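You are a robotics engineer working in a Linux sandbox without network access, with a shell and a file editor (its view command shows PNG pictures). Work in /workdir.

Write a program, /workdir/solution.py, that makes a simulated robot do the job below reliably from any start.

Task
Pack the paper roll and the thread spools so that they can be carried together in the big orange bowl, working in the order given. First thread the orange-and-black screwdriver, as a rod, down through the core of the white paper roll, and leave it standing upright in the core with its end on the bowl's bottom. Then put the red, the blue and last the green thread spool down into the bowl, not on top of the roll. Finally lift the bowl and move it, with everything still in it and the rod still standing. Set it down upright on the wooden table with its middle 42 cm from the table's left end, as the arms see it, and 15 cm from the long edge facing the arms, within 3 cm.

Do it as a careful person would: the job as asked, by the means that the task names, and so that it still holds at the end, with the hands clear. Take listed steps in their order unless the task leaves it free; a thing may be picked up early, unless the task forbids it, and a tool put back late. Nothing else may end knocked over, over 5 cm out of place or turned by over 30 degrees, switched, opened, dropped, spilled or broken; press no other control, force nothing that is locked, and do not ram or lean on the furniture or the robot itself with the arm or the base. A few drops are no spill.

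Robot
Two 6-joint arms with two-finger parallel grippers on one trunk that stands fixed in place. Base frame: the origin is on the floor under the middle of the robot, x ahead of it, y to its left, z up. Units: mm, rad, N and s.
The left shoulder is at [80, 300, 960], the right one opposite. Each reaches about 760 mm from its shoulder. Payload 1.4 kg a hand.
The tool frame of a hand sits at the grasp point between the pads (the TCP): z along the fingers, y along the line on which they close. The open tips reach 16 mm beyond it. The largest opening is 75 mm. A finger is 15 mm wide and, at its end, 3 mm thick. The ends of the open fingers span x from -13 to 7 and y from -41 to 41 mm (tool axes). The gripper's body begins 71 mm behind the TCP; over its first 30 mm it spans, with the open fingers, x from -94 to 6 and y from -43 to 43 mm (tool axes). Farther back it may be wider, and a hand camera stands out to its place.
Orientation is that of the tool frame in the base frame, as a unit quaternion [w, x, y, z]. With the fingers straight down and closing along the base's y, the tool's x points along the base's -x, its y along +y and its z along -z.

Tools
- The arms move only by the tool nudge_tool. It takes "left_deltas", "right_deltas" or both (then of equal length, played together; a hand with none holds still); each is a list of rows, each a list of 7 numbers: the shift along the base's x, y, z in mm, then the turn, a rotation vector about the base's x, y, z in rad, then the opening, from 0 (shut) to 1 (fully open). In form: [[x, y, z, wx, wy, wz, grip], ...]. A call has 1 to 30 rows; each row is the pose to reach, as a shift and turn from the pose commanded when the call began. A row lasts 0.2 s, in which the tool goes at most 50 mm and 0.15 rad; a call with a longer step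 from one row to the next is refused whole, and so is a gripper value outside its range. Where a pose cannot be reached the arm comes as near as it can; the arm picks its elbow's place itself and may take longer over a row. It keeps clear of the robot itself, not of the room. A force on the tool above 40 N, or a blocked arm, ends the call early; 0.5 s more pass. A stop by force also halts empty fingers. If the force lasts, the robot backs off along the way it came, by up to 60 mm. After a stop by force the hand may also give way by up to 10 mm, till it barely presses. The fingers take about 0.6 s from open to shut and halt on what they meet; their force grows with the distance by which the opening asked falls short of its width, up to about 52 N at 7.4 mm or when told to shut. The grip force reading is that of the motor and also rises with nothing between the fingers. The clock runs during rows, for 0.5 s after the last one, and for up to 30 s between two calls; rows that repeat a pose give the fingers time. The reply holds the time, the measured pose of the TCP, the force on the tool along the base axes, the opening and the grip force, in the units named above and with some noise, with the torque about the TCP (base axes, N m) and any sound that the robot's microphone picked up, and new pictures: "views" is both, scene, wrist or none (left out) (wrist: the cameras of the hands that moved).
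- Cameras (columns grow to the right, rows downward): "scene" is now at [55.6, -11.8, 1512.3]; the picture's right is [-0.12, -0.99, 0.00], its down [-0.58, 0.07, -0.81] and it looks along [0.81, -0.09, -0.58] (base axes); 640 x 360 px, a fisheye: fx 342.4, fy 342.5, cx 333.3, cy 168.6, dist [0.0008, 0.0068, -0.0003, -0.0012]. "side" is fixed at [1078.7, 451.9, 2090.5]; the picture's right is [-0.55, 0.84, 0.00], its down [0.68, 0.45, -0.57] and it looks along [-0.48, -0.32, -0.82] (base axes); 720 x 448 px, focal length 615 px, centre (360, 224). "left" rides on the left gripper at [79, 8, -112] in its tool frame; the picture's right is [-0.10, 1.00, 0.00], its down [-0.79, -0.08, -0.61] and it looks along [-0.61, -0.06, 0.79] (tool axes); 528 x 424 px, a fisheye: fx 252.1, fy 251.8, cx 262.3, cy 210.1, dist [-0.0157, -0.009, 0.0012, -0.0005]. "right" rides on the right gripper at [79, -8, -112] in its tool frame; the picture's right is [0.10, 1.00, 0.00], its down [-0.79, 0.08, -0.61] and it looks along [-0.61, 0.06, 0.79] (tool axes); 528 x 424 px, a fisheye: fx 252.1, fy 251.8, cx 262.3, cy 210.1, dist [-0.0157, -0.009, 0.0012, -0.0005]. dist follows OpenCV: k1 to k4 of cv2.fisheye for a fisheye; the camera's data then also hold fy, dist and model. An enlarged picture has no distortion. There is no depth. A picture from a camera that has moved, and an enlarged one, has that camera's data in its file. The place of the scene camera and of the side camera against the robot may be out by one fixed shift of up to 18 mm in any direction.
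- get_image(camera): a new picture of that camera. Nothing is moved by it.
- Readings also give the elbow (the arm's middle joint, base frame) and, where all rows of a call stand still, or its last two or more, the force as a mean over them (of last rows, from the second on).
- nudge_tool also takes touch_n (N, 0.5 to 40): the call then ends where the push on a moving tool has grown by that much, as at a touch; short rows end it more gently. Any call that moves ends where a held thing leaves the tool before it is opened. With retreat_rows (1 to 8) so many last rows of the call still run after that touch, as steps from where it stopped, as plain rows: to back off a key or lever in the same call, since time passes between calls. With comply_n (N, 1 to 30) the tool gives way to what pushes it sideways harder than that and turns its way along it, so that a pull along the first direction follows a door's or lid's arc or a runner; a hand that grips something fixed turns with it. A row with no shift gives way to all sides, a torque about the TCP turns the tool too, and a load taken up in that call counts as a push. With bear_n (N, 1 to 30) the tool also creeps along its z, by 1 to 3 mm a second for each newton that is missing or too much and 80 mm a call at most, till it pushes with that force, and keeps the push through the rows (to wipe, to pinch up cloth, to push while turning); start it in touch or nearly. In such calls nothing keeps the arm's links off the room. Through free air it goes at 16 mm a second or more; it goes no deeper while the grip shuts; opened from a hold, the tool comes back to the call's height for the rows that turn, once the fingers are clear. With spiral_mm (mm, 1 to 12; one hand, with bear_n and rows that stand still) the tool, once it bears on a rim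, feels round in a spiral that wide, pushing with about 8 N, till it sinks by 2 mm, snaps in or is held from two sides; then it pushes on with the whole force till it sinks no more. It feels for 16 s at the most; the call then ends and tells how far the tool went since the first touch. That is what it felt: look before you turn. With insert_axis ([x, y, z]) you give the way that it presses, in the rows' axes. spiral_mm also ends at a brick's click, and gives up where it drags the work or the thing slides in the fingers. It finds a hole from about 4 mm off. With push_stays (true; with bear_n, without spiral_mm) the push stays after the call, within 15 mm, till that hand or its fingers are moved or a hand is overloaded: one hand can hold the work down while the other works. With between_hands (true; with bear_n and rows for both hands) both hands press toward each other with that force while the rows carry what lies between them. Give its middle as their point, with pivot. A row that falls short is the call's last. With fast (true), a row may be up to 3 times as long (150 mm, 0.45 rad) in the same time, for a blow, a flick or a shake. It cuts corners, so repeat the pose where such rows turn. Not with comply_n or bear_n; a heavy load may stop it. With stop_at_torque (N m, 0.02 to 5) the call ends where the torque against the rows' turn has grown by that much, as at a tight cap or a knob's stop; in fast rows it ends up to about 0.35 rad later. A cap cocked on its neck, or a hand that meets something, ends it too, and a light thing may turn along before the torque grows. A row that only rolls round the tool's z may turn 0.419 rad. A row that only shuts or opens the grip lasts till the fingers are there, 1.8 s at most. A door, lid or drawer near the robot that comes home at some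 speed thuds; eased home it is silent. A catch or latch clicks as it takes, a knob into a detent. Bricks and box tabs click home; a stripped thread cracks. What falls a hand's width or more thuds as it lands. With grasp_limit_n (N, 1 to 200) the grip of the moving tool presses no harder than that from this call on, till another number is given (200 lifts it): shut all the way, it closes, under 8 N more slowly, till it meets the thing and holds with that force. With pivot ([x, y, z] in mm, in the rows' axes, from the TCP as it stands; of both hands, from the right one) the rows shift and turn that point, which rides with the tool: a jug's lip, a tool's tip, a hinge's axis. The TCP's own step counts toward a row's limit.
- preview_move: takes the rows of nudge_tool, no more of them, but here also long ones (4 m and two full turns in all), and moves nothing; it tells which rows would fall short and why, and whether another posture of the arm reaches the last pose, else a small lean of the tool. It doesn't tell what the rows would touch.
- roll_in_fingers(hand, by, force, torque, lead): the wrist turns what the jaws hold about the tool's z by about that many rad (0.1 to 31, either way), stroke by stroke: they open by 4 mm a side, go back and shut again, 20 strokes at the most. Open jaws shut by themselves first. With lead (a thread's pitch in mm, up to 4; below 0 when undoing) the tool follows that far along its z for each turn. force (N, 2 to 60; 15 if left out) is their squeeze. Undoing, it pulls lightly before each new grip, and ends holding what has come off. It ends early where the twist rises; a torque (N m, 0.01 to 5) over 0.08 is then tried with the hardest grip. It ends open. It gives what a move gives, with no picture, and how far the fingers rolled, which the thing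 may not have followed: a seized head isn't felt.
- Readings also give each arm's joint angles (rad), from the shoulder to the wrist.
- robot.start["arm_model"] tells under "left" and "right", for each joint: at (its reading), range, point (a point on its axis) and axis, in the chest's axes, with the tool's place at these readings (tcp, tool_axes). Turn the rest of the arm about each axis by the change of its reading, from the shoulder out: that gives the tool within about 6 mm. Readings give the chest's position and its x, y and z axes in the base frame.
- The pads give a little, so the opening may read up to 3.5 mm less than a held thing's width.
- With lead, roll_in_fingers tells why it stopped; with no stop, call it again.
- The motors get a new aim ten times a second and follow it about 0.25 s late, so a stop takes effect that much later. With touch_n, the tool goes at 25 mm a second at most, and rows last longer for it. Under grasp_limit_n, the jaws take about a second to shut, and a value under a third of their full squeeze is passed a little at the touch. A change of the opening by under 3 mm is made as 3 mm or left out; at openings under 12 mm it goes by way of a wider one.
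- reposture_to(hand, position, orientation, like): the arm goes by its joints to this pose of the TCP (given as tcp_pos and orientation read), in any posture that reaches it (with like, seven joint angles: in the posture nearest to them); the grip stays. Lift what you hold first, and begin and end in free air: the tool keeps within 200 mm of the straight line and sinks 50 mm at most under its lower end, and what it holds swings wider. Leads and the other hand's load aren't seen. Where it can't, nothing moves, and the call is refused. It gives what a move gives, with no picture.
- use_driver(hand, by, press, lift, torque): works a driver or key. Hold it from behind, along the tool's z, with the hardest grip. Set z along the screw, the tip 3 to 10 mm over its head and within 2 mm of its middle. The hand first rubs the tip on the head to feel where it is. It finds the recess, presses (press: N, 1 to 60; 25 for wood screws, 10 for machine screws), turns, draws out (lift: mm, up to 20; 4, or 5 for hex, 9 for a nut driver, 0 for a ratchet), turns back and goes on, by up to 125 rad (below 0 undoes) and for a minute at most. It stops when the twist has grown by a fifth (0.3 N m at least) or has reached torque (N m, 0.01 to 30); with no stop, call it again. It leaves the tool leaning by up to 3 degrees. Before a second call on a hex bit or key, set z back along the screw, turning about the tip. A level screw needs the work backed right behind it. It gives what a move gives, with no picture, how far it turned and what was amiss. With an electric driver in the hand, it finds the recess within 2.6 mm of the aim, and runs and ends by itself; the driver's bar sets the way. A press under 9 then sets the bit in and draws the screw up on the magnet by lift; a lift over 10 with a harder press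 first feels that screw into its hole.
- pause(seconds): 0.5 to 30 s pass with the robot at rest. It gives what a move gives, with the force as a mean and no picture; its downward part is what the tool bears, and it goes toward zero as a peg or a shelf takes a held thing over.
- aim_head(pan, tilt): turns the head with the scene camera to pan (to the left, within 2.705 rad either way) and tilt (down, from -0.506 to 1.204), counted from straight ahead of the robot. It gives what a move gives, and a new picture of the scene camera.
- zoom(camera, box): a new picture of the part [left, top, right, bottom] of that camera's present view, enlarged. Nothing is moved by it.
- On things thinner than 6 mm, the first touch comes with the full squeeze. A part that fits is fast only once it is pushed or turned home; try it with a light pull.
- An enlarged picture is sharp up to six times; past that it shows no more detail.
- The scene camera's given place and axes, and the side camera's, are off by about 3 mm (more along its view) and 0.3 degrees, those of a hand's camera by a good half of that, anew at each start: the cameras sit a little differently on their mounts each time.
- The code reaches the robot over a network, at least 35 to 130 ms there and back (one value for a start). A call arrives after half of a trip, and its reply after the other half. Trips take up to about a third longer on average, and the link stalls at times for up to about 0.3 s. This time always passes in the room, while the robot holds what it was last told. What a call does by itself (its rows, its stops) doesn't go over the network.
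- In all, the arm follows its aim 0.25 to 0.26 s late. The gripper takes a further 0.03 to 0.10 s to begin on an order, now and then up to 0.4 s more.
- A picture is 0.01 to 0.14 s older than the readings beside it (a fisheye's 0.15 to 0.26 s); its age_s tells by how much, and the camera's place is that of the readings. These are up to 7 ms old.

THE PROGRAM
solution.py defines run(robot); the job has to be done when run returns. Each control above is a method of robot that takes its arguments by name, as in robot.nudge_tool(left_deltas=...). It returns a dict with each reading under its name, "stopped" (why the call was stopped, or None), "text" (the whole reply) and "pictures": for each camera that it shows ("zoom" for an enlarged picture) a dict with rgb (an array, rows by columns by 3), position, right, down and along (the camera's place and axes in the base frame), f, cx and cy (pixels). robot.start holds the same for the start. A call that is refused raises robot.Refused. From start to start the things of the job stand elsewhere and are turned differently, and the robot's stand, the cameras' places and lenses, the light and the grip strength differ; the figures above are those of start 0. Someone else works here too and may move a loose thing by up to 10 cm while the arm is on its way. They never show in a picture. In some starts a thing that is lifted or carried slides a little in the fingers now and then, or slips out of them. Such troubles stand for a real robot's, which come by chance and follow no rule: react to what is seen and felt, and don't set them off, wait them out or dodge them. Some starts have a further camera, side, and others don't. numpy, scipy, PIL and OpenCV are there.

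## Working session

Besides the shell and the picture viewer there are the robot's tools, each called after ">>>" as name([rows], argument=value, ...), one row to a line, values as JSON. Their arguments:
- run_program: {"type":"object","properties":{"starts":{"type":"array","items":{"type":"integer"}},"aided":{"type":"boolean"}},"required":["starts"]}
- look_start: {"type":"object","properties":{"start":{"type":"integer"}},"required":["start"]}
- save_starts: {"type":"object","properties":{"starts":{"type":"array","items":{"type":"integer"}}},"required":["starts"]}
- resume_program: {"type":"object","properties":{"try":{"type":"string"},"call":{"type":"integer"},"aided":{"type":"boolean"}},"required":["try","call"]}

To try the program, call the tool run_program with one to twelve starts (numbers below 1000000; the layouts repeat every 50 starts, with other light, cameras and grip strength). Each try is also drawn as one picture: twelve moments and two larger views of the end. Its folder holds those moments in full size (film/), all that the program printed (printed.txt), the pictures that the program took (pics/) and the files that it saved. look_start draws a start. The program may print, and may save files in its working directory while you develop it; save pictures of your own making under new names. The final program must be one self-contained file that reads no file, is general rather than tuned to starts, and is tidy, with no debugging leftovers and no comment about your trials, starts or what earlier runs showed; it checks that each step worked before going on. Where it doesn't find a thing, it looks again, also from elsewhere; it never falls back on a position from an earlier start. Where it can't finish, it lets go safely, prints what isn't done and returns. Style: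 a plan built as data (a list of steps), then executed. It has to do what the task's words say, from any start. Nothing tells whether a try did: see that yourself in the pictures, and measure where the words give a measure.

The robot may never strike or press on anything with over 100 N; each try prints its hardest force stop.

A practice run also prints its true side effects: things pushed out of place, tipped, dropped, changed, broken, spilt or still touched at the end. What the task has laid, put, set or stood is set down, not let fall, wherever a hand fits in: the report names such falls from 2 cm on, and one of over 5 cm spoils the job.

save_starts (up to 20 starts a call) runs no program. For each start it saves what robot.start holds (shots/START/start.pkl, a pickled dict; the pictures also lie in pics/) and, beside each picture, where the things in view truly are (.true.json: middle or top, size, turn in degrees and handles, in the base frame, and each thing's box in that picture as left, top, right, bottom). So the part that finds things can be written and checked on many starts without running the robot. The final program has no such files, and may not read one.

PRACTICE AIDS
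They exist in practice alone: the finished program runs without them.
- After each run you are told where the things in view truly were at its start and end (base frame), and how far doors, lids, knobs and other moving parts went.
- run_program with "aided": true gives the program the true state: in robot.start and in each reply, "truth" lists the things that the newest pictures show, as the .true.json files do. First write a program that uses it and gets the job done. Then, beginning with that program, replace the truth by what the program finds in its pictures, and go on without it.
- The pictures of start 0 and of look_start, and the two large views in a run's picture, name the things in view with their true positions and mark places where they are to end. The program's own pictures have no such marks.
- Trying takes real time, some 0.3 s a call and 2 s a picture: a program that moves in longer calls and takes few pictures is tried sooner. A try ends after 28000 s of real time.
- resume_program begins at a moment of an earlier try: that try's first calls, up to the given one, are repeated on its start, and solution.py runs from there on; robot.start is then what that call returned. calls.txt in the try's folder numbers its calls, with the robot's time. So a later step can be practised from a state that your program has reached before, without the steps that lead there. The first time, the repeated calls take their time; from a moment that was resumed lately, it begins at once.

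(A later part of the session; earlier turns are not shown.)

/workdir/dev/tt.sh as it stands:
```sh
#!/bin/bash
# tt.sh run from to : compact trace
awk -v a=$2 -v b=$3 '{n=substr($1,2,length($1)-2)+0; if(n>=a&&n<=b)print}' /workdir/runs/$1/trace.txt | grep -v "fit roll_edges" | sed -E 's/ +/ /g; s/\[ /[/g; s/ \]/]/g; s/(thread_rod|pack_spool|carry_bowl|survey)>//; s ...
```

```bash
cd /workdir; dev/tt.sh 013_start13 176 200 260 | grep -v "zoom\|get_image\|handle"; python3 dev/lag.py runs/013_* | head -45
```

```text
[176] attempt>take_bowl>descend l:5 p[564.2 6.6 1022.8] F[5.5 -4.4 3.2] w36.7 r:5 p[546.2 -204.4 1015.8] F[4.8 0.8 1.9] w36.0 miss [0.7 -1.1 -5.5] [1.8 0.2 -1.6] 
[177] attempt>take_bowl>descend l:4 p[563.9 4.4 1010.7] F[6.4 -3.8 1.8] w36.7 r:4 p[545. -203.1 1000.6] F[4.4 0.3 1.4] w36.0 miss [0.3 -0.6 0.2] [0.5 -0.9 1.] 
[178] attempt>take_bowl>descend l:4 p[563.3 2.9 998.4] F[4.8 -3.2 0.8] w36.7 r:4 p[543.2 -200.1 984.8] F[2.9 0.1 1.2] w36.0 miss [-0.4 -0. 1.7] [-1.2 0.2 -1.] 
[179] attempt>take_bowl>descend l:3 p[563.9 2.1 990.6] F[2.2 -0.8 1.7] w36.7 r:3 p[544.3 -198.8 981.6] F[-0.1 0.6 0.6] w36.0 miss [0.2 0.4 1.8] [-0.2 0.4 3.8] 
[180] attempt>take_bowl>fingers l:2 p[563.1 -5.6 991.3] F[2. 1.6 1.7] w5.4 r:2 p[546. -204.9 981.2] F[2.7 -5.7 1.8] w7.6 
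[181] attempt>lift_bowl>move_bowl l:8 p[555.9 -2. 1016.8] F[-7.1 8.5 -5.2] w5.0 r:8 p[539.9 -201.7 1004.6] F[-3.9 -6.1 -4.3] w7.6 miss [-6.5 3.2 -8.4] [-6.3 3.2 -10.9] 
[182] fit edges 0.64 moved [2.1 -5.5 -1.4] at [537.1 -101.2 926.9]
[183] attempt>move_bowl l:8 p[560.9 57.8 1023.7] F[3.5 1.5 0.5] w5.0 r:8 p[545.1 -143.1 1013.5] F[-4.1 -6.4 -5.4] w7.6 miss [1.3 0.4 -2.4] [1.4 -0.4 -2.4] 
[184] fit edges 0.63 moved [1.3 0.3 -1.4] at [545.9 -42.3 933.7]
[185] attempt>move_bowl l:8 p[562.6 117.1 1027.5] F[3.1 2.4 0.1] w5.0 r:8 p[548.2 -85.2 1019.1] F[-2.3 -8. -4.5] w7.6 miss [0.8 -0.1 0.1] [1.9 -1.9 2.3] 
[186] fit edges 0.62 moved [0. 0.2 -0.] at [549.7 16.6 938.7]
[187] attempt>move_bowl l:8 p[562. 180.3 1025.9] F[4.7 3.1 -0.3] w5.0 r:8 p[548.5 -22.8 1018.5] F[-4.5 -10.2 -4.9] w7.6 miss [0.7 3.2 -1.5] [2.2 1.1 2.] 
[188] fit edges 0.60 moved [0.6 1.4 -0.5] at [550.6 80.5 936.6]
[189] attempt>put_bowl_down>descend l:7 p[558.7 179.3 1008.5] F[3.2 5. -1.3] w4.7 r:7 p[544.3 -23.8 998.1] F[6.6 -0.4 1.3] w7.9 miss [-1.8 3.1 -2.] [-0.5 1.1 -1.4] 
[190] attempt>put_bowl_down>descend l:4 p[559. 178.1 1001.9] F[-0.3 5.2 -0.8] w4.7 r:4 p[544.6 -24.6 991.5] F[6.3 0.4 1.5] w7.9 miss [-1.7 1.9 0.4] [-0.1 0.3 1.] 
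[191] attempt>put_bowl_down>descend l:4 p[559.9 176.6 992.1] F[0.2 3.9 -0.3] w4.7 r:4 p[545. -26. 982.5] F[7.1 0.3 1.9] w7.9 miss [-1. 0.5 -3.3] [0.4 -1. -2.] 
[192] attempt>put_bowl_down>descend l:2 p[560.3 176.8 991.9] F[0. 4.4 0.1] w4.7 r:2 p[545.1 -25.9 982.2] F[4.5 -2.1 0.6] w7.9 miss [-0.6 0.6 1.4] [0.5 -0.9 2.7] 
[193] attempt>put_bowl_down>release>fingers l:2 p[566.2 172.9 997.6] F[0. 1. -0.8] w35.6 r:2 p[548.9 -25.2 985.2] F[-0.4 -1. -0.3] w35.6 ["right hand out of reach, approached as far as the arm can: row 1 (row 1: the arm can't take that pose from this posture; 
[193] PRINT carry the bowl to its place: the right arm fell short of its aim
[194] attempt>recover l:7 p[568.8 179.8 1042.5] F[1.2 -1.3 -2.2] w35.6 miss [2.7 -0.5 5.5] 
[195] attempt>recover r:7 p[543.3 -29.1 1030.1] F[-5.8 -2.3 -3.6] w35.6 miss [-4.9 4.2 5.7] 
[196] attempt>look_around>park>travel l:23 p[246. 535.6 1066.8] F[2.9 0.5 2.] w35.6 
[197] attempt>look_around>park>travel r:29 p[247.3 -537. 1058.4] F[3.2 -2.1 2.5] w35.6 
[198] fit edges 0.67 moved [0. 0.7 -0.] at [547.3 78.7 903.5]
[198] fit edges 0.69 moved [0. 0.1 -0.] at [547.3 78.7 903.5]
[200] PRINT Done.
attempt>survey                   28 [-5.5 -4.3 -2.5 -0.   0.3  0.4]
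carry_bowl>move_bowl             38 [-18.6 -17.1 -10.8   0.1   3.    4.8]
insert_rod>descend               42 [-15.  -13.5  -9.6  -3.   -0.    0.2]
insert_rod>fingers               7 [-8.  -7.3 -4.4 -0.2 -0.2 -0.1]
insert_rod>travel                13 [-15.2 -14.   -7.4  -3.   -2.3  -2.2]
lay_down>descend                 20 [-7.2 -5.5  1.4  4.5  7.6 10.3]
lay_down>release                 5 [-5.7 -5.6 -1.1  2.1  2.6  2.8]
lay_down>travel                  7 [-9.8 -7.4 -2.5  0.8  0.9  1. ]
lift_bowl>move_bowl              16 [-23.2 -21.7  -7.8  -2.5  -0.9   0.4]
look_from>travel                 85 [-7.3 -5.9 -2.3  2.2  3.6  3.8]
pack_spool>put_in_gap            42 [-12.8 -10.5  -7.8   3.2   4.5   4.8]
pack_spool>take                  21 [-9.8 -7.2 -3.1  2.7  4.7  5. ]
park>travel                      73 [-4.3 -2.1 -1.   0.1  0.7  0.8]
put_bowl_down>descend            56 [-21.3 -17.8  -9.6   5.5  12.8  16.1]
put_bowl_down>release            12 [-8.2 -2.4  2.8  4.3  5.5  6. ]
put_in_gap>descend               112 [-10.7  -6.4   4.1   6.4   7.3   7.6]
put_in_gap>fingers               21 [-9.  -5.7  4.5  5.6  6.1  6.4]
put_in_gap>travel                37 [-9.8 -7.4  1.8  3.8  4.7  5.4]
release>fingers                  17 [-11.2  -8.4   2.2   8.4  10.4  12.1]
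survey>travel                    21 [-2.2 -0.7  0.1  2.5  3.   3.1]
take>descend                     133 [-8.2 -5.5  3.4  5.9  6.9 11.9]
take>fingers                     33 [-7.5 -4.2  3.9  6.2  8.4 11.1]
take>travel                      42 [-0.1  0.6  2.5  3.7  5.2  5.6]
take_bowl>descend                56 [-8.3 -7.3 -3.1  5.8  7.3  9.1]
take_bowl>fingers                14 [-8.5 -4.4  4.7  6.5  7.6  8.2]
take_bowl>travel                 16 [-0.4  0.2  2.5  4.8  5.7  6.3]
take_rod>take                    12 [-13.1 -12.3  -8.2   0.2   0.7   0.9]
thread_rod>insert_rod            7 [-5.9 -3.8 -0.7 -0.3 -0.1 -0.1]
013_start13 39 r ['take', 'descend'] 11.9 6.0 [ 0.1  0.8  1.  -1.1  0.2  0.1]
013_start13 40 r ['take', 'fingers'] 11.1 5.9 [ 0.1  1.1  0.1 -0.1  0.2 -0.2]
013_start14 186 r ['put_bowl_down', 'descend'] 16.1 4.9 [ 0.   1.4  1.4 -0.8 -3.   2.9]
013_start14 187 r ['release', 'fingers'] 12.1 1.4 [ 0.   1.3  0.4 -0.3 -0.8  0.5]
013_start17 172 l ['put_bowl_down', 'descend'] 12.1 5.1 [-1.5  1.   0.9 -1.3  2.7 -3. ]
013_start18 194 r ['put_bowl_down', 'descend'] 14.2 1.0 [ 0.2  1.5  0.3  0.8 -4.6  0.4]
0 up [-0.54, 0.17, 0.45] down [-0.32, -0.16, 0.01]
1 up [0.06, 0.43, 0.86] down [-1.39, -0.69, -0.27]
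2 up [-0.29, 0.27, 0.79] down [-1.06, -0.41, 0.44]
3 up [-0.41, 0.18, 0.61] down [-1.31, -0.43, 0.08]
4 up [-0.05, 0.33, 0.58] down [-1.07, -0.28, 2.1]
5 up [-0.04, 0.3, 0.54] down [-0.71, -0.26, 0.1]
```

View /workdir/runs/013_start17/film.png

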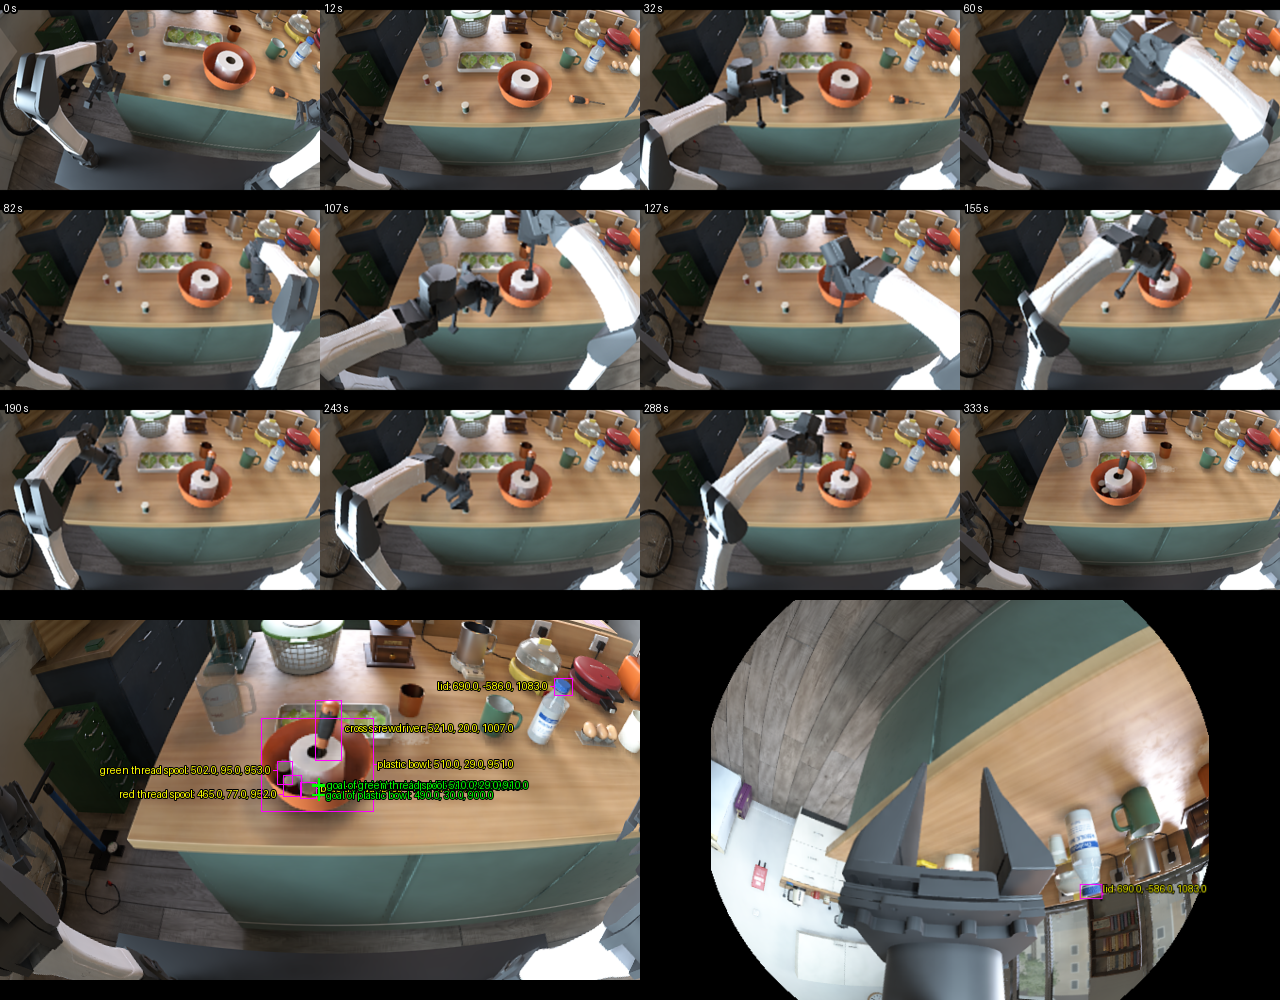

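```bash
cd /workdir; wc -l src/*.py; cat src/a_base.py; cat src/c_arm.py
```

```text
  221 src/a_base.py
  487 src/b_vision.py
  187 src/c_arm.py
  311 src/d_scene.py
  584 src/e_job.py
 1790 total
"""Pack the roll and the spools in the bowl, then carry the bowl to its place.

Everything is measured in the frame of the scene camera. Each arm is tied to
that frame by pictures from its own camera, since its readings are off by some
degrees. Lengths are in mm, angles in rad, forces in N.
"""
import copy
import itertools
from dataclasses import dataclass

import cv2
import numpy as np
from scipy import linalg, ndimage
from scipy.sparse.csgraph import dijkstra
from scipy.spatial.transform import Rotation

# ---------------------------------------------------------------- the job

PLAN = [
    {"do": "survey", "with": {}, "says": "find the table and the bowl"},
    {"do": "thread_rod", "with": {}, "says": "stand the screwdriver in the roll's core"},
    {"do": "pack_spool", "with": {"colour": "red"}, "says": "put the red spool into the bowl"},
    {"do": "pack_spool", "with": {"colour": "blue"}, "says": "put the blue spool into the bowl"},
    {"do": "pack_spool", "with": {"colour": "green"}, "says": "put the green spool into the bowl"},
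    {"do": "carry_bowl", "with": {"from_left_end": 420.0, "from_front_edge": 150.0},
     "says": "carry the bowl to its place"},
]
ATTEMPTS = 6


class Trouble(Exception):
    """A step did not go as it should."""


# ---------------------------------------------------------------- geometry

X, Y, UP = np.eye(3)


def norm(v):
    return np.linalg.norm(v, axis=-1)


def unit(v):
    v = np.asarray(v, float)
    return v / np.maximum(norm(v), 1e-9)[..., None]


def flat(v):
    return np.asarray(v, float) * (1, 1, 0)


def times(amount, vector):
    return np.asarray(amount, float)[..., None] * vector


def heading(angle):
    return times(np.cos(angle), X) + times(np.sin(angle), Y)


def bearing(v):
    return np.arctan2(v[..., 1], v[..., 0])


def wrap(angle):
    return (angle + np.pi) % (2 * np.pi) - np.pi


def ramp(value, low, high):
    return np.clip((value - low) / (high - low), 0, 1)


def turn(axis, angle=1.0):
    """Rotation matrix (or a stack of them) about an axis, or of a rotation vector."""
    vector = times(angle, axis)
    return Rotation.from_rotvec(vector.reshape(-1, 3)).as_matrix().reshape(vector.shape + (3,))


def transposed(matrix):
    return np.swapaxes(matrix, -1, -2)


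def apply(matrix, v):
    return (matrix @ np.asarray(v, float)[..., None])[..., 0]


def axes_along(z, x=(0.83, 0.47, 0.31)):
    """A frame with its z along z and its x as near to x as that allows."""
    z = unit(z)
    y = unit(np.cross(z, x))
    return np.stack(np.broadcast_arrays(np.cross(y, z), y, z), -1)


def combinations(*ranges):
    """One array for each range, together running through all their combinations."""
    return np.array(list(itertools.product(*ranges)), float).T


def all_round(count):
    return np.arange(count) * 2 * np.pi / count


class Pose:
    """A frame or a stack of frames; a @ b is b, given within a, as seen from outside a."""

    def __init__(self, position, axes=np.eye(3)):
        stack = np.broadcast_shapes(np.shape(position)[:-1], np.shape(axes)[:-2])
        self.position = np.broadcast_to(np.asarray(position, float), stack + (3,))
        self.axes = np.broadcast_to(axes, stack + (3, 3))

    def __matmul__(self, other):
        return Pose(self.position + apply(self.axes, other.position), self.axes @ other.axes)

    def __add__(self, shift):
        return Pose(self.position + shift, self.axes)

    def __getitem__(self, index):
        return Pose(self.position[index], self.axes[index])

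    @property
    def inverse(self):
        return Pose(-apply(transposed(self.axes), self.position), transposed(self.axes))

    @property
    def axis(self):
        return self.axes[..., 2]

    @property
    def lean(self):
        return np.arccos(np.minimum(abs(self.axis[..., 2]), 1))

    def at(self, distance):
        return self.position + times(distance, self.axis)

    def carry(self, points):
        return self.position[..., None, :] + points @ transposed(self.axes)

    def local(self, points):
        return (points - self.position) @ self.axes

    def nudged(self, change):
        """Shifted and turned by six numbers along the outer axes."""
        return Pose(self.position + change[..., :3], turn(change[..., 3:]) @ self.axes)

    def change_to(self, other):
        turned = Rotation.from_matrix(other.axes @ transposed(self.axes)).as_rotvec()
        return np.concatenate([other.position - self.position, turned], -1)


def solid(profile, count=48):
    """Points on a body of revolution about z, given as (height, radius) rows."""
    ring = heading(all_round(count))
    return np.concatenate([radius * ring + height * UP for height, radius in profile])


class Shape:
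    """The room that a body of revolution takes, from the corners of its half section."""
    PIXEL, BORDER = 0.5, 80.0

    def __init__(self, section):
        section = np.asarray(section, float)
        self.origin = np.array([section[:, 0].min() - self.BORDER, 0])
        corners = np.rint((section - self.origin) / self.PIXEL).astype(np.int32)
        mask = np.zeros(corners.max(0) + int(self.BORDER / self.PIXEL), np.uint8)
        inside = cv2.fillPoly(mask, [corners[:, ::-1].copy()], 1) > 0
        self.field = self.PIXEL * (ndimage.distance_transform_edt(~inside)
                                   - ndimage.distance_transform_edt(inside))
        self.skin = solid(section[section[:, 1] > 0], 8)

    def distance(self, points):
        section = np.stack([points[..., 2], norm(points[..., :2])], -1)
        wanted = (section - self.origin) / self.PIXEL + 0.5
        within = np.clip(wanted, 0, np.array(self.field.shape) - 1)
        rows, columns = np.moveaxis(within.astype(int), -1, 0)
        return self.field[rows, columns] + self.PIXEL * norm(wanted - within)


# ---------------------------------------------------------------- the things

TABLE_ABOUT = 900.0     # where the search for the table's top begins
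TABLE_THICK = 40.0

# The bowl and the roll as (height, radius); heights count from the bowl's foot.
BOWL_OUTSIDE = np.array([
    (0, 51.5), (5, 64.5), (12, 72), (17, 78), (22, 83.5), (28, 88.7), (35, 93.4), (42, 96.1),
    (50, 98.1), (70, 101.8), (96, 107.2), (98, 110), (100, 110), (101, 109)])
BOWL_INSIDE = np.array([
    (101, 105), (96, 103.2), (70, 97.8), (50, 94), (42, 91.8), (35, 88.5), (28, 83),
    (20, 75), (12, 65), (7, 52)])
BOWL_FLOOR, RIM_HEIGHT, RIM_RADIUS = 7.0, 101.0, 110.0
ROLL_TOP, ROLL_RADIUS, CORE_RADIUS = 105.0, 53.0, 19.5
CORE_DEPTH = ROLL_TOP - BOWL_FLOOR

# The screwdriver as (distance toward its butt, radius), from where the fingers take it.
ROD_TIP, ROD_END = -160.0, 45.0
ROD_SHAFT = np.array([(distance, 3.0) for distance in np.linspace(ROD_TIP, -58, 8)])
ROD_BIT = np.array([(ROD_TIP, 1.5), (-155, 3), (-143, 3)])
ROD_KNOB = np.array([(-58, 7), (-55, 11.5), (-49, 13.5), (-28, 13.3)])
ROD_GRIP = np.array([(-28, 13.3), (-13, 15.4), (5, 16.5), (20, 16.5), (34, 16.3)])
ROD_BUTT = np.array([(40, 14.5), (ROD_END, 9.5)])
ROD_REST = 15.5         # height of the handle's middle when it lies on the table
ROD_DROOP = 0.05        # it then slopes down to its tip

SPOOL_HALF, SPOOL_BODY_HALF = 22.0, 18.0
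SPOOL_RADIUS, SPOOL_BODY_RADIUS = 15.0, 12.6
# Where a spool's middle comes to rest between the roll and the bowl's wall.
GAP_RADIUS, GAP_STANDING, GAP_LYING = 68.0, 52.0, 38.0
# The threads' log(red / green) and log(blue / green), less those of the table.
THREADS = {"red": (0.70, 0.10), "blue": (-0.25, 0.52), "green": (-0.40, -0.02)}

SPOOL = Shape([(-SPOOL_HALF, 0), (-SPOOL_HALF, SPOOL_RADIUS), (0, SPOOL_RADIUS),
               (SPOOL_HALF, SPOOL_RADIUS), (SPOOL_HALF, 0)])
SHAPES = {
    "bowl": Shape([(0, 0), *BOWL_OUTSIDE, *BOWL_INSIDE, (BOWL_FLOOR, 0)]),
    "roll": Shape([(BOWL_FLOOR, CORE_RADIUS), (BOWL_FLOOR, ROLL_RADIUS),
                   (ROLL_TOP, ROLL_RADIUS), (ROLL_TOP, CORE_RADIUS)]),
    "screwdriver": Shape([(ROD_TIP, 0), *ROD_SHAFT, *ROD_KNOB, *ROD_GRIP, *ROD_BUTT, (ROD_END, 0)]),
    **dict.fromkeys(THREADS, SPOOL),
}


# ---------------------------------------------------------------- the arms

# The six joints used here are: azimuth, shoulder, elbow, pitch, yaw and roll.
JOINT_LOW = np.array([-1.6, -1.4, 0.50, -1.536, -1.536, -1.92])
JOINT_HIGH = np.array([1.6, 2.0, 2.9, 1.536, 1.536, 1.92])
SHOULDER_OUT, UPPER_ARM, WRIST_LINK = 20.0, 264.0, 74.0
FOREARM = np.array([245.0, 0.0, 60.0])
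TOOL_OFFSET = np.array([44.0, 0.0, 166.3])
DOWNWARD = np.diag([-1.0, 1.0, -1.0])
CAMERA_AT = np.array([79.0, 0.0, -112.0])
CLEAR_SIGHT = np.array([-0.25, 0.0, 0.97])    # from the camera, past the fingers
FULL_OPENING = 75.0
PAD = np.array([-4.0, 0.0, 3.0])              # the middle of the fingers' ends

# A finger as (z, lowest x, thickness) in the tool's frame; its other side is at x = 6.
FINGER = np.array([(-68, -96, 30), (-52, -96, 28), (-45, -72, 24), (-33, -55, 18), (-23, -45, 13),
                   (-13, -34, 9), (0, -22, 6), (8, -14, 4.5), (16, -6, 3)])
FINGER_SKIN = np.array([
    (x, y, z) for z in np.r_[16:-30:-5, -36:-69:-8]
    for low, thick in [[np.interp(z, FINGER[:, 0], FINGER[:, k]) for k in (1, 2)]]
    for x in np.linspace(low, 6, 2 + int(-low / 22)) for y in (0, thick)])
# The rest of the hand as spheres (x, y, z, radius), and the whole of it roughly.
HAND = np.array(
    [(x, y, -79, 10) for x in np.linspace(-82, -4, 5) for y in np.linspace(-40, 40, 5)]
    + [(-44, 0, z, 30) for z in (-112, -130, -148)] + [(-81, 0, -95, 15), (-44, 0, -166, 40)]
    + [(x, 0, -113, 8) for x in range(-10, 70, 13)] + [(79, 0, -113, 25)], float)
ROUGH_HAND = np.array([(-8, 0, -15, 45), (-44, 0, -75, 68), (-44, 0, -150, 45),
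                       (30, 0, -113, 25), (79, 0, -113, 25)], float)

# What may be wrong with an arm's readings: lasting errors of its joints, errors of its
# joints that go with the posture, its base's place, and its camera's seat.
LASTING, PASSING, BASE, SEAT = slice(0, 6), slice(6, 12), slice(12, 15), slice(15, 21)
ERROR_SPREAD = np.r_[np.radians([1.5, 1.5, 1.5, 3, 3, 4.5]), np.radians([0.3, 0.3, 0.3, 0.5, 0.5, 0.5]),
                     [9, 9, 7], [1.2, 1.2, 1.5], np.radians([0.2, 0.2, 0.2])]

# Friction holds a joint until its aim leads it by about this much.
SLACK = np.radians([0.18, 0.42, 0.26, 0.26, 0.25, 0.28])


def forward(base, joints):
    """The tool's pose, and spheres round the forearm and the wrist."""
    azimuth, shoulder, elbow, pitch, yaw, roll = np.moveaxis(joints, -1, 0)
    plane = turn(UP, azimuth)
    elbow_at = base + apply(plane, SHOULDER_OUT * X + apply(turn(Y, shoulder), UPPER_ARM * UP))
    pitch_at = elbow_at + apply(plane @ turn(Y, shoulder + elbow - np.pi / 2), FOREARM)
    link = plane @ turn(Y, shoulder + elbow + pitch - np.pi)
    wrist_at = pitch_at - WRIST_LINK * link[..., 2]
    axes = link @ turn(X, yaw) @ turn(UP, roll) @ DOWNWARD
    centres = [elbow_at + share * (pitch_at - elbow_at) for share in (0, 0.25, 0.5, 0.75, 1)]
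    centres = np.stack(centres + [wrist_at + 50 * link[..., 0]], -2)
    return Pose(wrist_at + apply(axes, TOOL_OFFSET), axes), centres


def inverse(base, pose):
    """The joints for a pose of the tool; beyond reach the elbow comes out straight."""
    wrist = pose.position - apply(pose.axes, TOOL_OFFSET) - base
    azimuth = bearing(wrist)
    rest = turn(UP, -azimuth) @ pose.axes @ DOWNWARD
    yaw = np.arcsin(np.clip(-rest[..., 1, 2], -1, 1))
    tilt = np.arctan2(rest[..., 0, 2], rest[..., 2, 2])
    roll = np.arctan2(rest[..., 1, 0], rest[..., 1, 1])
    out = norm(wrist[..., :2]) + WRIST_LINK * np.sin(tilt) - SHOULDER_OUT
    up = wrist[..., 2] + WRIST_LINK * np.cos(tilt)
    lower = norm(FOREARM)
    bend = np.arccos(np.clip((out ** 2 + up ** 2 - UPPER_ARM ** 2 - lower ** 2)
                             / (2 * UPPER_ARM * lower), -1, 1))
    shoulder = np.arctan2(out, up) - np.arctan2(lower * np.sin(bend), UPPER_ARM + lower * np.cos(bend))
    elbow = bend + np.arctan2(FOREARM[2], FOREARM[0])
    return np.stack([azimuth, shoulder, elbow, tilt + np.pi - shoulder - elbow, yaw, roll], -1)


def leeway(joints):
    """How far the joints are from their limits."""
    return np.minimum(joints - JOINT_LOW, JOINT_HIGH - joints).min(-1)


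def hand_axes(direction, tilt, side=0.0):
    """The fingers tilted from the vertical toward a direction, and then sideways."""
    return turn(UP, direction) @ turn(X, side) @ turn(Y, -tilt) @ DOWNWARD


def way_out(pose):
    """The most upward way that runs along the fingers' faces."""
    across = pose.axes[..., 1]
    return unit(UP - times(across[..., 2], across))


def hand_spheres(opening):
    finger = FINGER_SKIN + 0.5 * opening * Y
    skin = np.concatenate([finger, finger * (1, -1, 1)])
    return np.r_[np.c_[skin, np.zeros(len(skin))], HAND]


class Arm:
    """One arm: its readings, what is known of their errors, and what it holds."""

    def __init__(self, name, start):
        self.name = name
        self.side = 1 if name == "left" else -1
        self.base = np.array([60.0, 300.0 * self.side, 960.0])
        self.parking = np.array([0.9 * self.side, 0, 1.5, 1.3, 0, 0])
        self.read(start)
        self.lens = View(start["pictures"][name])
        self.seat = self.read_pose.inverse @ self.lens.camera
        self.error, self.covariance = np.zeros(21), np.diag(ERROR_SPREAD ** 2)
        self.sighted_at = self.joints
        self.command = self.read_pose
        self.lead = np.zeros(6)
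        self.opening = FULL_OPENING
        self.load = None        # the name of the thing in the fingers
        self.hold = None        # its pose in the tool's frame
        self.grasp = None       # the tool's pose when it took it

    def read(self, reply):
        if f"{self.name}_tcp_pos" in reply:
            w, x, y, z = reply[f"{self.name}_orientation"]
            axes = Rotation.from_quat([x, y, z, w]).as_matrix()
            self.read_pose = Pose(reply[f"{self.name}_tcp_pos"], axes)
            self.joints = inverse(self.base, self.read_pose)
            self.width = reply[f"{self.name}_grip_width"]

    @property
    def pose(self):
        return self.model(self.joints)[0]

    @property
    def lag(self):
        """How far the tool is held up above where it was sent."""
        return self.read_pose.position[2] - self.command.position[2]

    @property
    def holds(self):
        """Whether the fingers are still kept apart by the load."""
        return self.width > (2.5 if self.load == "bowl" else 18.0)

    def model(self, joints, error=None):
        error = self.error if error is None else error
        return forward(self.base + error[BASE], joints + error[LASTING] + error[PASSING])

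    def joints_for(self, pose):
        return inverse(self.base + self.error[BASE], pose) - self.error[LASTING] - self.error[PASSING]

    def spheres(self, joints, hand):
        """Centres and radii of the arm's spheres, with those given for the hand."""
        pose, links = self.model(joints)
        return (np.concatenate([pose.carry(hand[:, :3]), links], -2),
                np.r_[hand[:, 3], np.full(links.shape[-2], 45.0)])

    def parts(self):
        """The arm as convex clouds of points."""
        centres, radii = self.spheres(self.joints, hand_spheres(self.width))
        balls = centres[:, None] + times(radii[:, None] + 2, unit(combinations(*[(-1, 0, 1)] * 3).T))
        fingers = 2 * len(FINGER_SKIN)
        return [*balls[:fingers].reshape(2, -1, 3), *balls[fingers:]]

    def aims(self, rows):
        """The poses to ask for, row by row, so that friction and load leave the arm at these joints."""
        before, leads = self.lead, []
        for step in np.diff(rows, axis=0, prepend=[self.joints]):
            self.lead = np.clip(self.lead + 3 * step, -SLACK, SLACK)
            leads.append(self.lead - before)
        return forward(self.base, rows + leads)[0].nudged(self.read_pose.change_to(self.command))

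    def true_view(self, view):
        """A picture of this arm's camera, just taken, as from where that camera truly is."""
        seat = self.read_pose.inverse @ view.camera
        return view.taken_from(self.pose @ seat.nudged(self.error[SEAT]))

    def sight(self, view, thing, edges, covariance, reach, least):
        """Learn from a picture of a thing where the arm and the thing are; None if it isn't there."""
        seat = self.pose.inverse @ view.camera

        def model(x):
            camera = self.model(self.joints, x)[0] @ seat.nudged(x[SEAT] - self.error[SEAT])
            return view.taken_from(camera), thing.nudged(x[21:])

        kept = np.ones(21)
        kept[PASSING] = np.exp(-norm(self.joints - self.sighted_at))
        prior = self.covariance * np.outer(kept, kept) + np.diag((1 - kept ** 2) * ERROR_SPREAD ** 2)
        x, posterior, support = fit_edges(model, edges, np.r_[kept * self.error, np.zeros(6)],
                                          linalg.block_diag(prior, covariance), reach)
        if support < least:
            return None
        self.error, self.covariance, self.sighted_at = x[:21], posterior[:21, :21], self.joints
        return thing.nudged(x[21:])
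```

```bash
cd /workdir; cat src/d_scene.py
```

```text
# ---------------------------------------------------------------- where the arms can go

ROOMY = 22.0            # clearance kept on free moves
FLOOR = 35.0            # and so much more over the table, where things may have been moved
TABLE_MARGIN = 20.0     # the table counts as this much larger
PACKED_DOUBT = 4.0      # and so does a spool down in the bowl
CLUTTER_HEIGHT = 220.0  # other things may stand behind those of the job, up to this height


def between(start, stop, count):
    return start + times(np.linspace(0, 1, count), stop - start)


class Scene:
    """What is known of the table, the things and the arms."""

    def __init__(self, arms):
        self.arms = arms
        self.table = None
        self.bowl = None
        self.loose = {}         # poses of things on the table
        self.packed = {"roll": Pose(np.zeros(3))}   # and of those in the bowl, within its frame
        self.clutter_from = 0.0
        self.random = np.random.default_rng(0)

    @property
    def things(self):
        return {"bowl": self.bowl, **self.loose,
                **{name: self.bowl @ pose for name, pose in self.packed.items()}}

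    @property
    def bowl_edges(self):
        return filled_bowl_edges(self.packed["roll"].position)

    def push_back_clutter(self):
        farthest = max(pose.carry(SHAPES[name].skin)[:, 0].max() for name, pose in self.things.items())
        self.clutter_from = max(self.clutter_from, farthest + 35)

    def distance(self, points, ignore=(), floor=0.0):
        """How far points are from the things, from what may stand behind them and from the table."""
        height = points[..., 2] - self.table.height
        gaps = [np.maximum(self.clutter_from - points[..., 0], height - CLUTTER_HEIGHT)]
        if "table" not in ignore:
            gaps.append(np.maximum(height - floor, -self.table.inset(points) - TABLE_MARGIN))
        for name, pose in self.things.items():
            if name not in ignore:
                doubt = PACKED_DOUBT if name in THREADS and name in self.packed else 0.0
                gaps.append(SHAPES[name].distance(pose.local(points)) - doubt)
        return np.min(gaps, 0)

    def clearance(self, arm, joints, opening=None, ignore=(), laden=False, floor=0.0):
        """The least gap round the arm at each of these joints; laden counts in what it holds."""
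        hand = hand_spheres(arm.opening if opening is None else opening)
        if laden and arm.load:
            skin = arm.hold.carry(SHAPES[arm.load].skin)
            hand = np.r_[hand, np.c_[skin, np.zeros(len(skin))]]
        centres, radii = arm.spheres(joints, hand)
        gaps = self.distance(centres, ignore, floor)
        for other in self.arms:
            if other is not arm and other.name not in ignore:
                for centre, radius in zip(*other.spheres(other.joints, ROUGH_HAND)):
                    gaps = np.minimum(gaps, norm(centres - centre) - radius - 15)
        return (gaps - radii).min(-1)

    def ease(self, arm, poses, least_gap, ample_gap, **how):
        """A cost for each pose: none with room and reach to spare, infinite where they lack."""
        joints = arm.joints_for(poses)
        spare = leeway(joints)
        gaps = np.full(spare.shape, -np.inf)
        reached = np.flatnonzero(spare > 0.04)
        for chunk in np.array_split(reached, len(reached) // 500 + 1):
            if len(chunk):
                gaps.flat[chunk] = self.clearance(arm, joints.reshape(-1, 6)[chunk], **how)
        cost = (1 - ramp(spare, 0.04, 0.25)) ** 2 + 2 * (1 - ramp(gaps, least_gap, ample_gap)) ** 2
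        return np.where(gaps > least_gap, cost, np.inf)

    def route(self, arm, goal):
        """Joints to pass on a short way to the goal that keeps clear, with the load over the table."""
        def room(joints):
            gaps = self.clearance(arm, joints, laden=True, floor=FLOOR)
            if arm.load:
                gaps = np.minimum(gaps, self.table.inset((arm.model(joints)[0] @ arm.hold).position))
            return gaps

        ends = np.array([arm.joints, goal])
        end_poses, end_room = arm.model(ends)[0], room(ends)

        def free(joints):
            away = norm(arm.model(joints)[0].position[:, None] - end_poses.position)
            return room(joints) > np.minimum(ROOMY, (end_room - 2 + 0.1 * away).min(1))

        for scatter in (0.0, 0.2, 0.35, 0.6):
            nodes = ends
            if scatter:
                raised = end_poses + combinations((0, -50, -120), (0,), (30, 70, 130, 200)).T[:, None]
                tries = np.r_[arm.joints_for(raised).reshape(-1, 6),
                              between(*ends, 250) + self.random.normal(0, scatter, (250, 6))]
                tries = tries[leeway(tries) > 0.08]
                nodes = np.r_[ends, tries[free(tries)]]
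            corners = arm.spheres(nodes, ROUGH_HAND)[0]
            lengths = (norm(corners[:, None] - corners).max(-1) + 80 * norm(nodes[:, None] - nodes))
            costs, checked = lengths + 30, set()
            for _ in range(300):
                before = dijkstra(costs, indices=1, return_predecessors=True)[1]
                if before[0] < 0:
                    break
                chain = [0]
                while chain[-1] != 1:
                    chain.append(before[chain[-1]])
                for a, b in set(zip(chain, chain[1:])) - checked:
                    if not free(between(nodes[a], nodes[b], int(lengths[a, b] / 15) + 3)).all():
                        costs[a, b] = costs[b, a] = np.inf
                        break
                    checked.add((a, b))
                else:
                    return nodes[chain]
        raise Trouble(f"the {arm.name} arm has no clear way")

    def viewpoints(self, arm, target, distances, gap):
        """Joints at which the hand's camera looks at the target from one of these distances."""
        direction, tilt, roll, distance = combinations(
            np.linspace(-0.9, 0.9, 7), np.linspace(0.1, 1.3, 7), np.linspace(-1.6, 1.6, 9), distances)
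        axes = hand_axes(bearing(target - arm.base) + direction, tilt) @ turn(UP, roll)
        poses = Pose(target - apply(axes, times(distance, CLEAR_SIGHT) + CAMERA_AT), axes)
        joints = arm.joints_for(poses)
        good = np.isfinite(self.ease(arm, poses, gap, gap + 1, laden=True))
        return joints[good & (leeway(joints) > 0.15) & (poses.position[:, 0] > 300)]


# ---------------------------------------------------------------- how to take and put things

HOVER = 60.0
TIP_GAP = 2.5           # between the fingers' ends and the table
SPOOL_HOLD = 19.0       # above a standing spool's middle
SPOOL_PAD = np.array([-1.5, 0.0, 6.0])  # a spool held so near the fingers' ends goes deepest
GRASP_TILTS = np.arange(-0.7, 1.1, 0.1)
OPENINGS = {"screwdriver": 56.0, "bowl": 36.0, **dict.fromkeys(THREADS, 56.0)}
SPOOL_HOVER = 150.0     # height of a spool's middle before it goes down into the bowl
GAP_MIDDLE = 79.0       # between the roll and the bowl's rim
RELEASE_PLAY = 8.0      # how far the fingers open to let a spool go
THREADING_DEPTHS = np.array([-35.0, -12.0, 12.0, 45.0, 75.0, CORE_DEPTH - 6, CORE_DEPTH + 5])


def cheapest(costs, lack):
    if not np.isfinite(costs).any():
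        raise Trouble(lack)
    return np.unravel_index(np.argmin(costs), np.shape(costs))


def backed_off(arm, poses, shift, pivot=np.zeros(3)):
    """The poses shifted, with the fingers tipped outward as far as the arm's reach then asks for."""
    moved = (poses + shift) @ Pose(pivot)
    across = unit(np.cross(moved.position - arm.base, UP))
    least = np.clip(arm.joints_for(poses)[..., 2] - 1e-3, JOINT_LOW[2] + 0.02, JOINT_LOW[2] + 0.12)
    tipped = np.zeros(moved.position.shape[:-1])
    for _ in range(14):
        result = Pose(moved.position, turn(across, tipped) @ moved.axes) @ Pose(-pivot)
        straight = arm.joints_for(result)[..., 2] < least
        if not straight.any():
            break
        tipped = tipped + 0.03 * straight
    return result


def way_down(arm, pose, gaps):
    """Stages on the way to a pose, along the fingers' faces."""
    return backed_off(arm, pose, times(gaps, way_out(pose)))


def grasps(scene, arm, name, thing, opening):
    """Poses to take a thing from the table, and their costs, by (direction, tilt, side).

    thing may be a stack of poses that all stand or all lie.
    """
    target, pad, sides = thing.position, PAD, np.linspace(-0.3, 0.3, 7)
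    if name == "screwdriver":
        directions = bearing(thing.axis)[..., None] + all_round(2)
    elif np.max(thing.lean) > 0.5:
        directions = bearing(thing.axis)[..., None] + all_round(4)
    else:
        directions = bearing(target - arm.base)[..., None] + np.linspace(-0.9, 0.9, 13)
        target, pad, sides = target + SPOOL_HOLD * UP, SPOOL_PAD, np.zeros(1)
    axes = hand_axes(directions[..., None, None], GRASP_TILTS[:, None], sides)
    poses = Pose(target[..., None, None, None, :] - apply(axes, pad), axes)
    hand = hand_spheres(opening)
    lowest = poses.position[..., 2] + (axes[..., 2, :] @ hand[:, :3].T - hand[:, 3]).min(-1)
    held_back = np.maximum(scene.table.height + TIP_GAP - lowest, 0)
    poses = poses + times(held_back, way_out(poses))
    costs = (held_back / 6) ** 2 + np.abs(sides)
    costs = costs + scene.ease(arm, poses, 3, 18, opening=opening, ignore=("table", name))
    camera = poses.position + apply(axes, CAMERA_AT)
    costs[(held_back > 9) | (camera[..., 2] < scene.table.height + 33)] = np.inf
    open_to = np.nonzero(np.isfinite(costs))
    above = way_down(arm, poses[open_to], HOVER)
    costs[open_to] += np.where(leeway(arm.joints_for(above)) > 0.04, 0, np.inf)
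    return poses, costs


def threading_poses(scene, hold, direction, lean, depth):
    """The tool's pose that has the screwdriver's tip so deep in the core."""
    level = axes_along(hold.axis, UP).T
    axes = turn(UP, direction) @ turn(Y, lean) @ level
    mouth = scene.things["roll"].at(ROLL_TOP)
    return Pose(mouth + times(-ROD_TIP - depth, axes @ hold.axis) - axes @ hold.position, axes)


def threading(scene, arm, hold):
    """The best way of the hand down to the core's bottom, as (direction, leans), and its cost."""
    direction, first, last = combinations(
        bearing(scene.bowl.position - arm.base) + np.linspace(-0.9, 0.9, 13),
        np.linspace(-0.3, 0.06, 7), (-0.12, -0.06, 0.0, 0.06))
    leans = first[:, None] + times(last - first, ramp(THREADING_DEPTHS, -35, CORE_DEPTH))
    poses = threading_poses(scene, hold, direction[:, None], leans, THREADING_DEPTHS)
    spare = leeway(arm.joints_for(poses)).min(1)
    costs = np.where(spare > 0.04, (1 - ramp(spare, 0.04, 0.25)) ** 2, np.inf)
    costs += 2 * abs(first) + 3 * (0.06 - last)
    costs += scene.ease(arm, poses[:, -1], 8, 25, opening=FULL_OPENING)
    best = costs.argmin()
    return (direction[best], leans[best]), costs[best]


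def rod_handling(scene, arm):
    """How to take the screwdriver, and a pose to lay it down in first if it can't go straight in."""
    rod, opening = scene.loose["screwdriver"], OPENINGS["screwdriver"]
    poses, costs = grasps(scene, arm, "screwdriver", rod, opening)
    onward = np.full(costs.shape[:2], np.inf)
    for tilt in np.flatnonzero(GRASP_TILTS < 0):
        onward[0, tilt] = threading(scene, arm, poses[0, tilt, 3].inverse @ rod)[1]
    direct = costs + onward[..., None]
    if direct.min() < 2.0:
        return poses[cheapest(direct, "")], None

    inset, aside, direction = combinations(
        np.arange(40.0, 170.0, 25), np.arange(-210.0, 220.0, 35),
        np.add.outer((-np.pi / 2, np.pi / 2), (-0.4, 0, 0.4)).ravel())
    places = arm.base + times(aside, Y)
    places += times(inset - (places - scene.table.corner) @ scene.table.inward, X)
    laid = lying_rod(places, bearing(places - arm.base) + direction, scene.table.height)
    gaps = scene.distance(laid.carry(SHAPES["screwdriver"].skin), ("table", "screwdriver")).min(1)
    laid = laid[(gaps > 30) & (scene.table.inset(laid.at(ROD_TIP)) > 5)]
    laid_poses, laid_costs = grasps(scene, arm, "screwdriver", laid, opening)
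    again = (laid_costs + onward[..., None]).min((1, 2, 3))
    again += norm(laid.position - rod.position) / 300 + 1 - ramp(scene.table.inset(laid.position), 40, 70)
    total = again[:, None, None] + 0.5 * (laid_costs.min(-1) + costs.min(-1))
    if direct.min() < total.min() + 1.0:
        return poses[cheapest(direct, "")], None
    place, way, tilt = cheapest(total, "the screwdriver can't be taken where it lies")
    return (poses[way, tilt, costs[way, tilt].argmin()],
            laid_poses[place, way, tilt, laid_costs[place, way, tilt].argmin()])


def way_into_gap(scene, arm, placing):
    """Stages from above down to a placing, which keep to the gap's middle as long as they can."""
    placing = Pose(placing.position[..., None, :], placing.axes[..., None, :, :])
    spool = (placing @ arm.hold).position - scene.bowl.position
    rises = (SPOOL_HOVER - spool[..., 2]) * (1, 0.7, 0.45, 0.25, 0.1, 0, 0)
    outward = np.minimum(GAP_MIDDLE - norm(spool[..., :2]), 0.3 * rises)
    return backed_off(arm, placing, times(rises, UP) + times(outward, unit(flat(spool))), arm.hold.position)


def spool_placing(scene, arm):
    """The stages of the hand's way that gets its spool lowest in the gap round the roll.

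    The spots nearest to the arm are filled first, so that no spool has to go between two others.
    """
    aside, slant, tilt, radius = combinations(
        np.linspace(-1.7, 1.7, 35), (-0.4, -0.2, 0.0, 0.2, 0.4), np.arange(0.45, 1.05, 0.04),
        (69.5, 71.0, 73.0, 76.0))
    around, hold = bearing(arm.base - scene.bowl.position) + aside, arm.hold
    axes = hand_axes(around + np.pi + slant, tilt)
    poses = Pose(scene.bowl.position + times(radius, heading(around)) - apply(axes, hold.position), axes)
    skin, hand = hold.carry(SPOOL.skin), hand_spheres(2 * SPOOL_RADIUS + RELEASE_PLAY)
    heights, hand_gaps = np.full((2, len(aside)), np.inf)
    sinking = np.flatnonzero(leeway(arm.joints_for(poses + 65 * UP)) > 0.04)
    for height in np.arange(96, GAP_STANDING - 16, -2):
        lowered = poses[sinking] + height * UP
        gaps = (scene.distance(lowered.carry(hand[:, :3])) - hand[:, 3]).min(-1)
        fits = (gaps > 2) & (scene.distance(lowered.carry(skin)).min(-1) > 1)
        sinking = sinking[fits]
        heights[sinking], hand_gaps[sinking] = height, gaps[fits]
    costs = heights - 0.5 * np.minimum(hand_gaps, 5) + 5 * abs(aside)
    costs += 0.04 * norm(flat(poses.position - arm.pose.position))
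    best = np.argsort(costs)[:min(400, np.isfinite(costs).sum())]
    ways, costs = way_into_gap(scene, arm, poses[best] + times(heights[best], UP)), costs[best]
    costs += 3 * scene.ease(arm, ways[:, :3], 3, 7, opening=2 * SPOOL_RADIUS).max(1)
    costs += 3 * scene.ease(arm, ways[:, 3:], 0.5, 1, opening=2 * SPOOL_RADIUS).max(1)
    return ways[cheapest(costs, "the hand finds no room in the bowl")]


def rim_grasps(scene, shift):
    """For both hands, poses on opposite sides of the rim that they can also reach after the shift."""
    around, tilt = np.meshgrid(np.pi / 2 + np.linspace(-0.9, 0.9, 19), np.arange(0.2, 1.3, 0.05),
                               indexing="ij")
    options = []
    for arm in scene.arms:
        side = around if arm.side > 0 else around - np.pi
        axes = hand_axes(around - np.pi / 2, tilt, -0.14 * arm.side)
        depth = np.interp(tilt, (0.8, 1.25), (17, 7))
        middle = PAD - times(depth / np.cos(tilt - 0.39), unit((0.38, 0, 0.92)))
        poses = Pose(106 * heading(side) + RIM_HEIGHT * UP - apply(axes, middle), axes)
        start = scene.bowl @ poses
        costs = scene.ease(arm, start, 2, 9, opening=OPENINGS["bowl"], ignore=("left", "right"))
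        for moved in (way_down(arm, start, HOVER), start + 35 * UP,
                      start + shift, start + shift + 35 * UP):
            spare = leeway(arm.joints_for(moved))
            costs += np.where(spare > 0.04, (1 - ramp(spare, 0.04, 0.25)) ** 2, np.inf)
        options.append((poses, costs + 0.5 * tilt))
    best, = cheapest(sum(costs.min(1) for _, costs in options), "the hands can't reach the bowl's rim")
    return [poses[best, costs[best].argmin()] for poses, costs in options]
```

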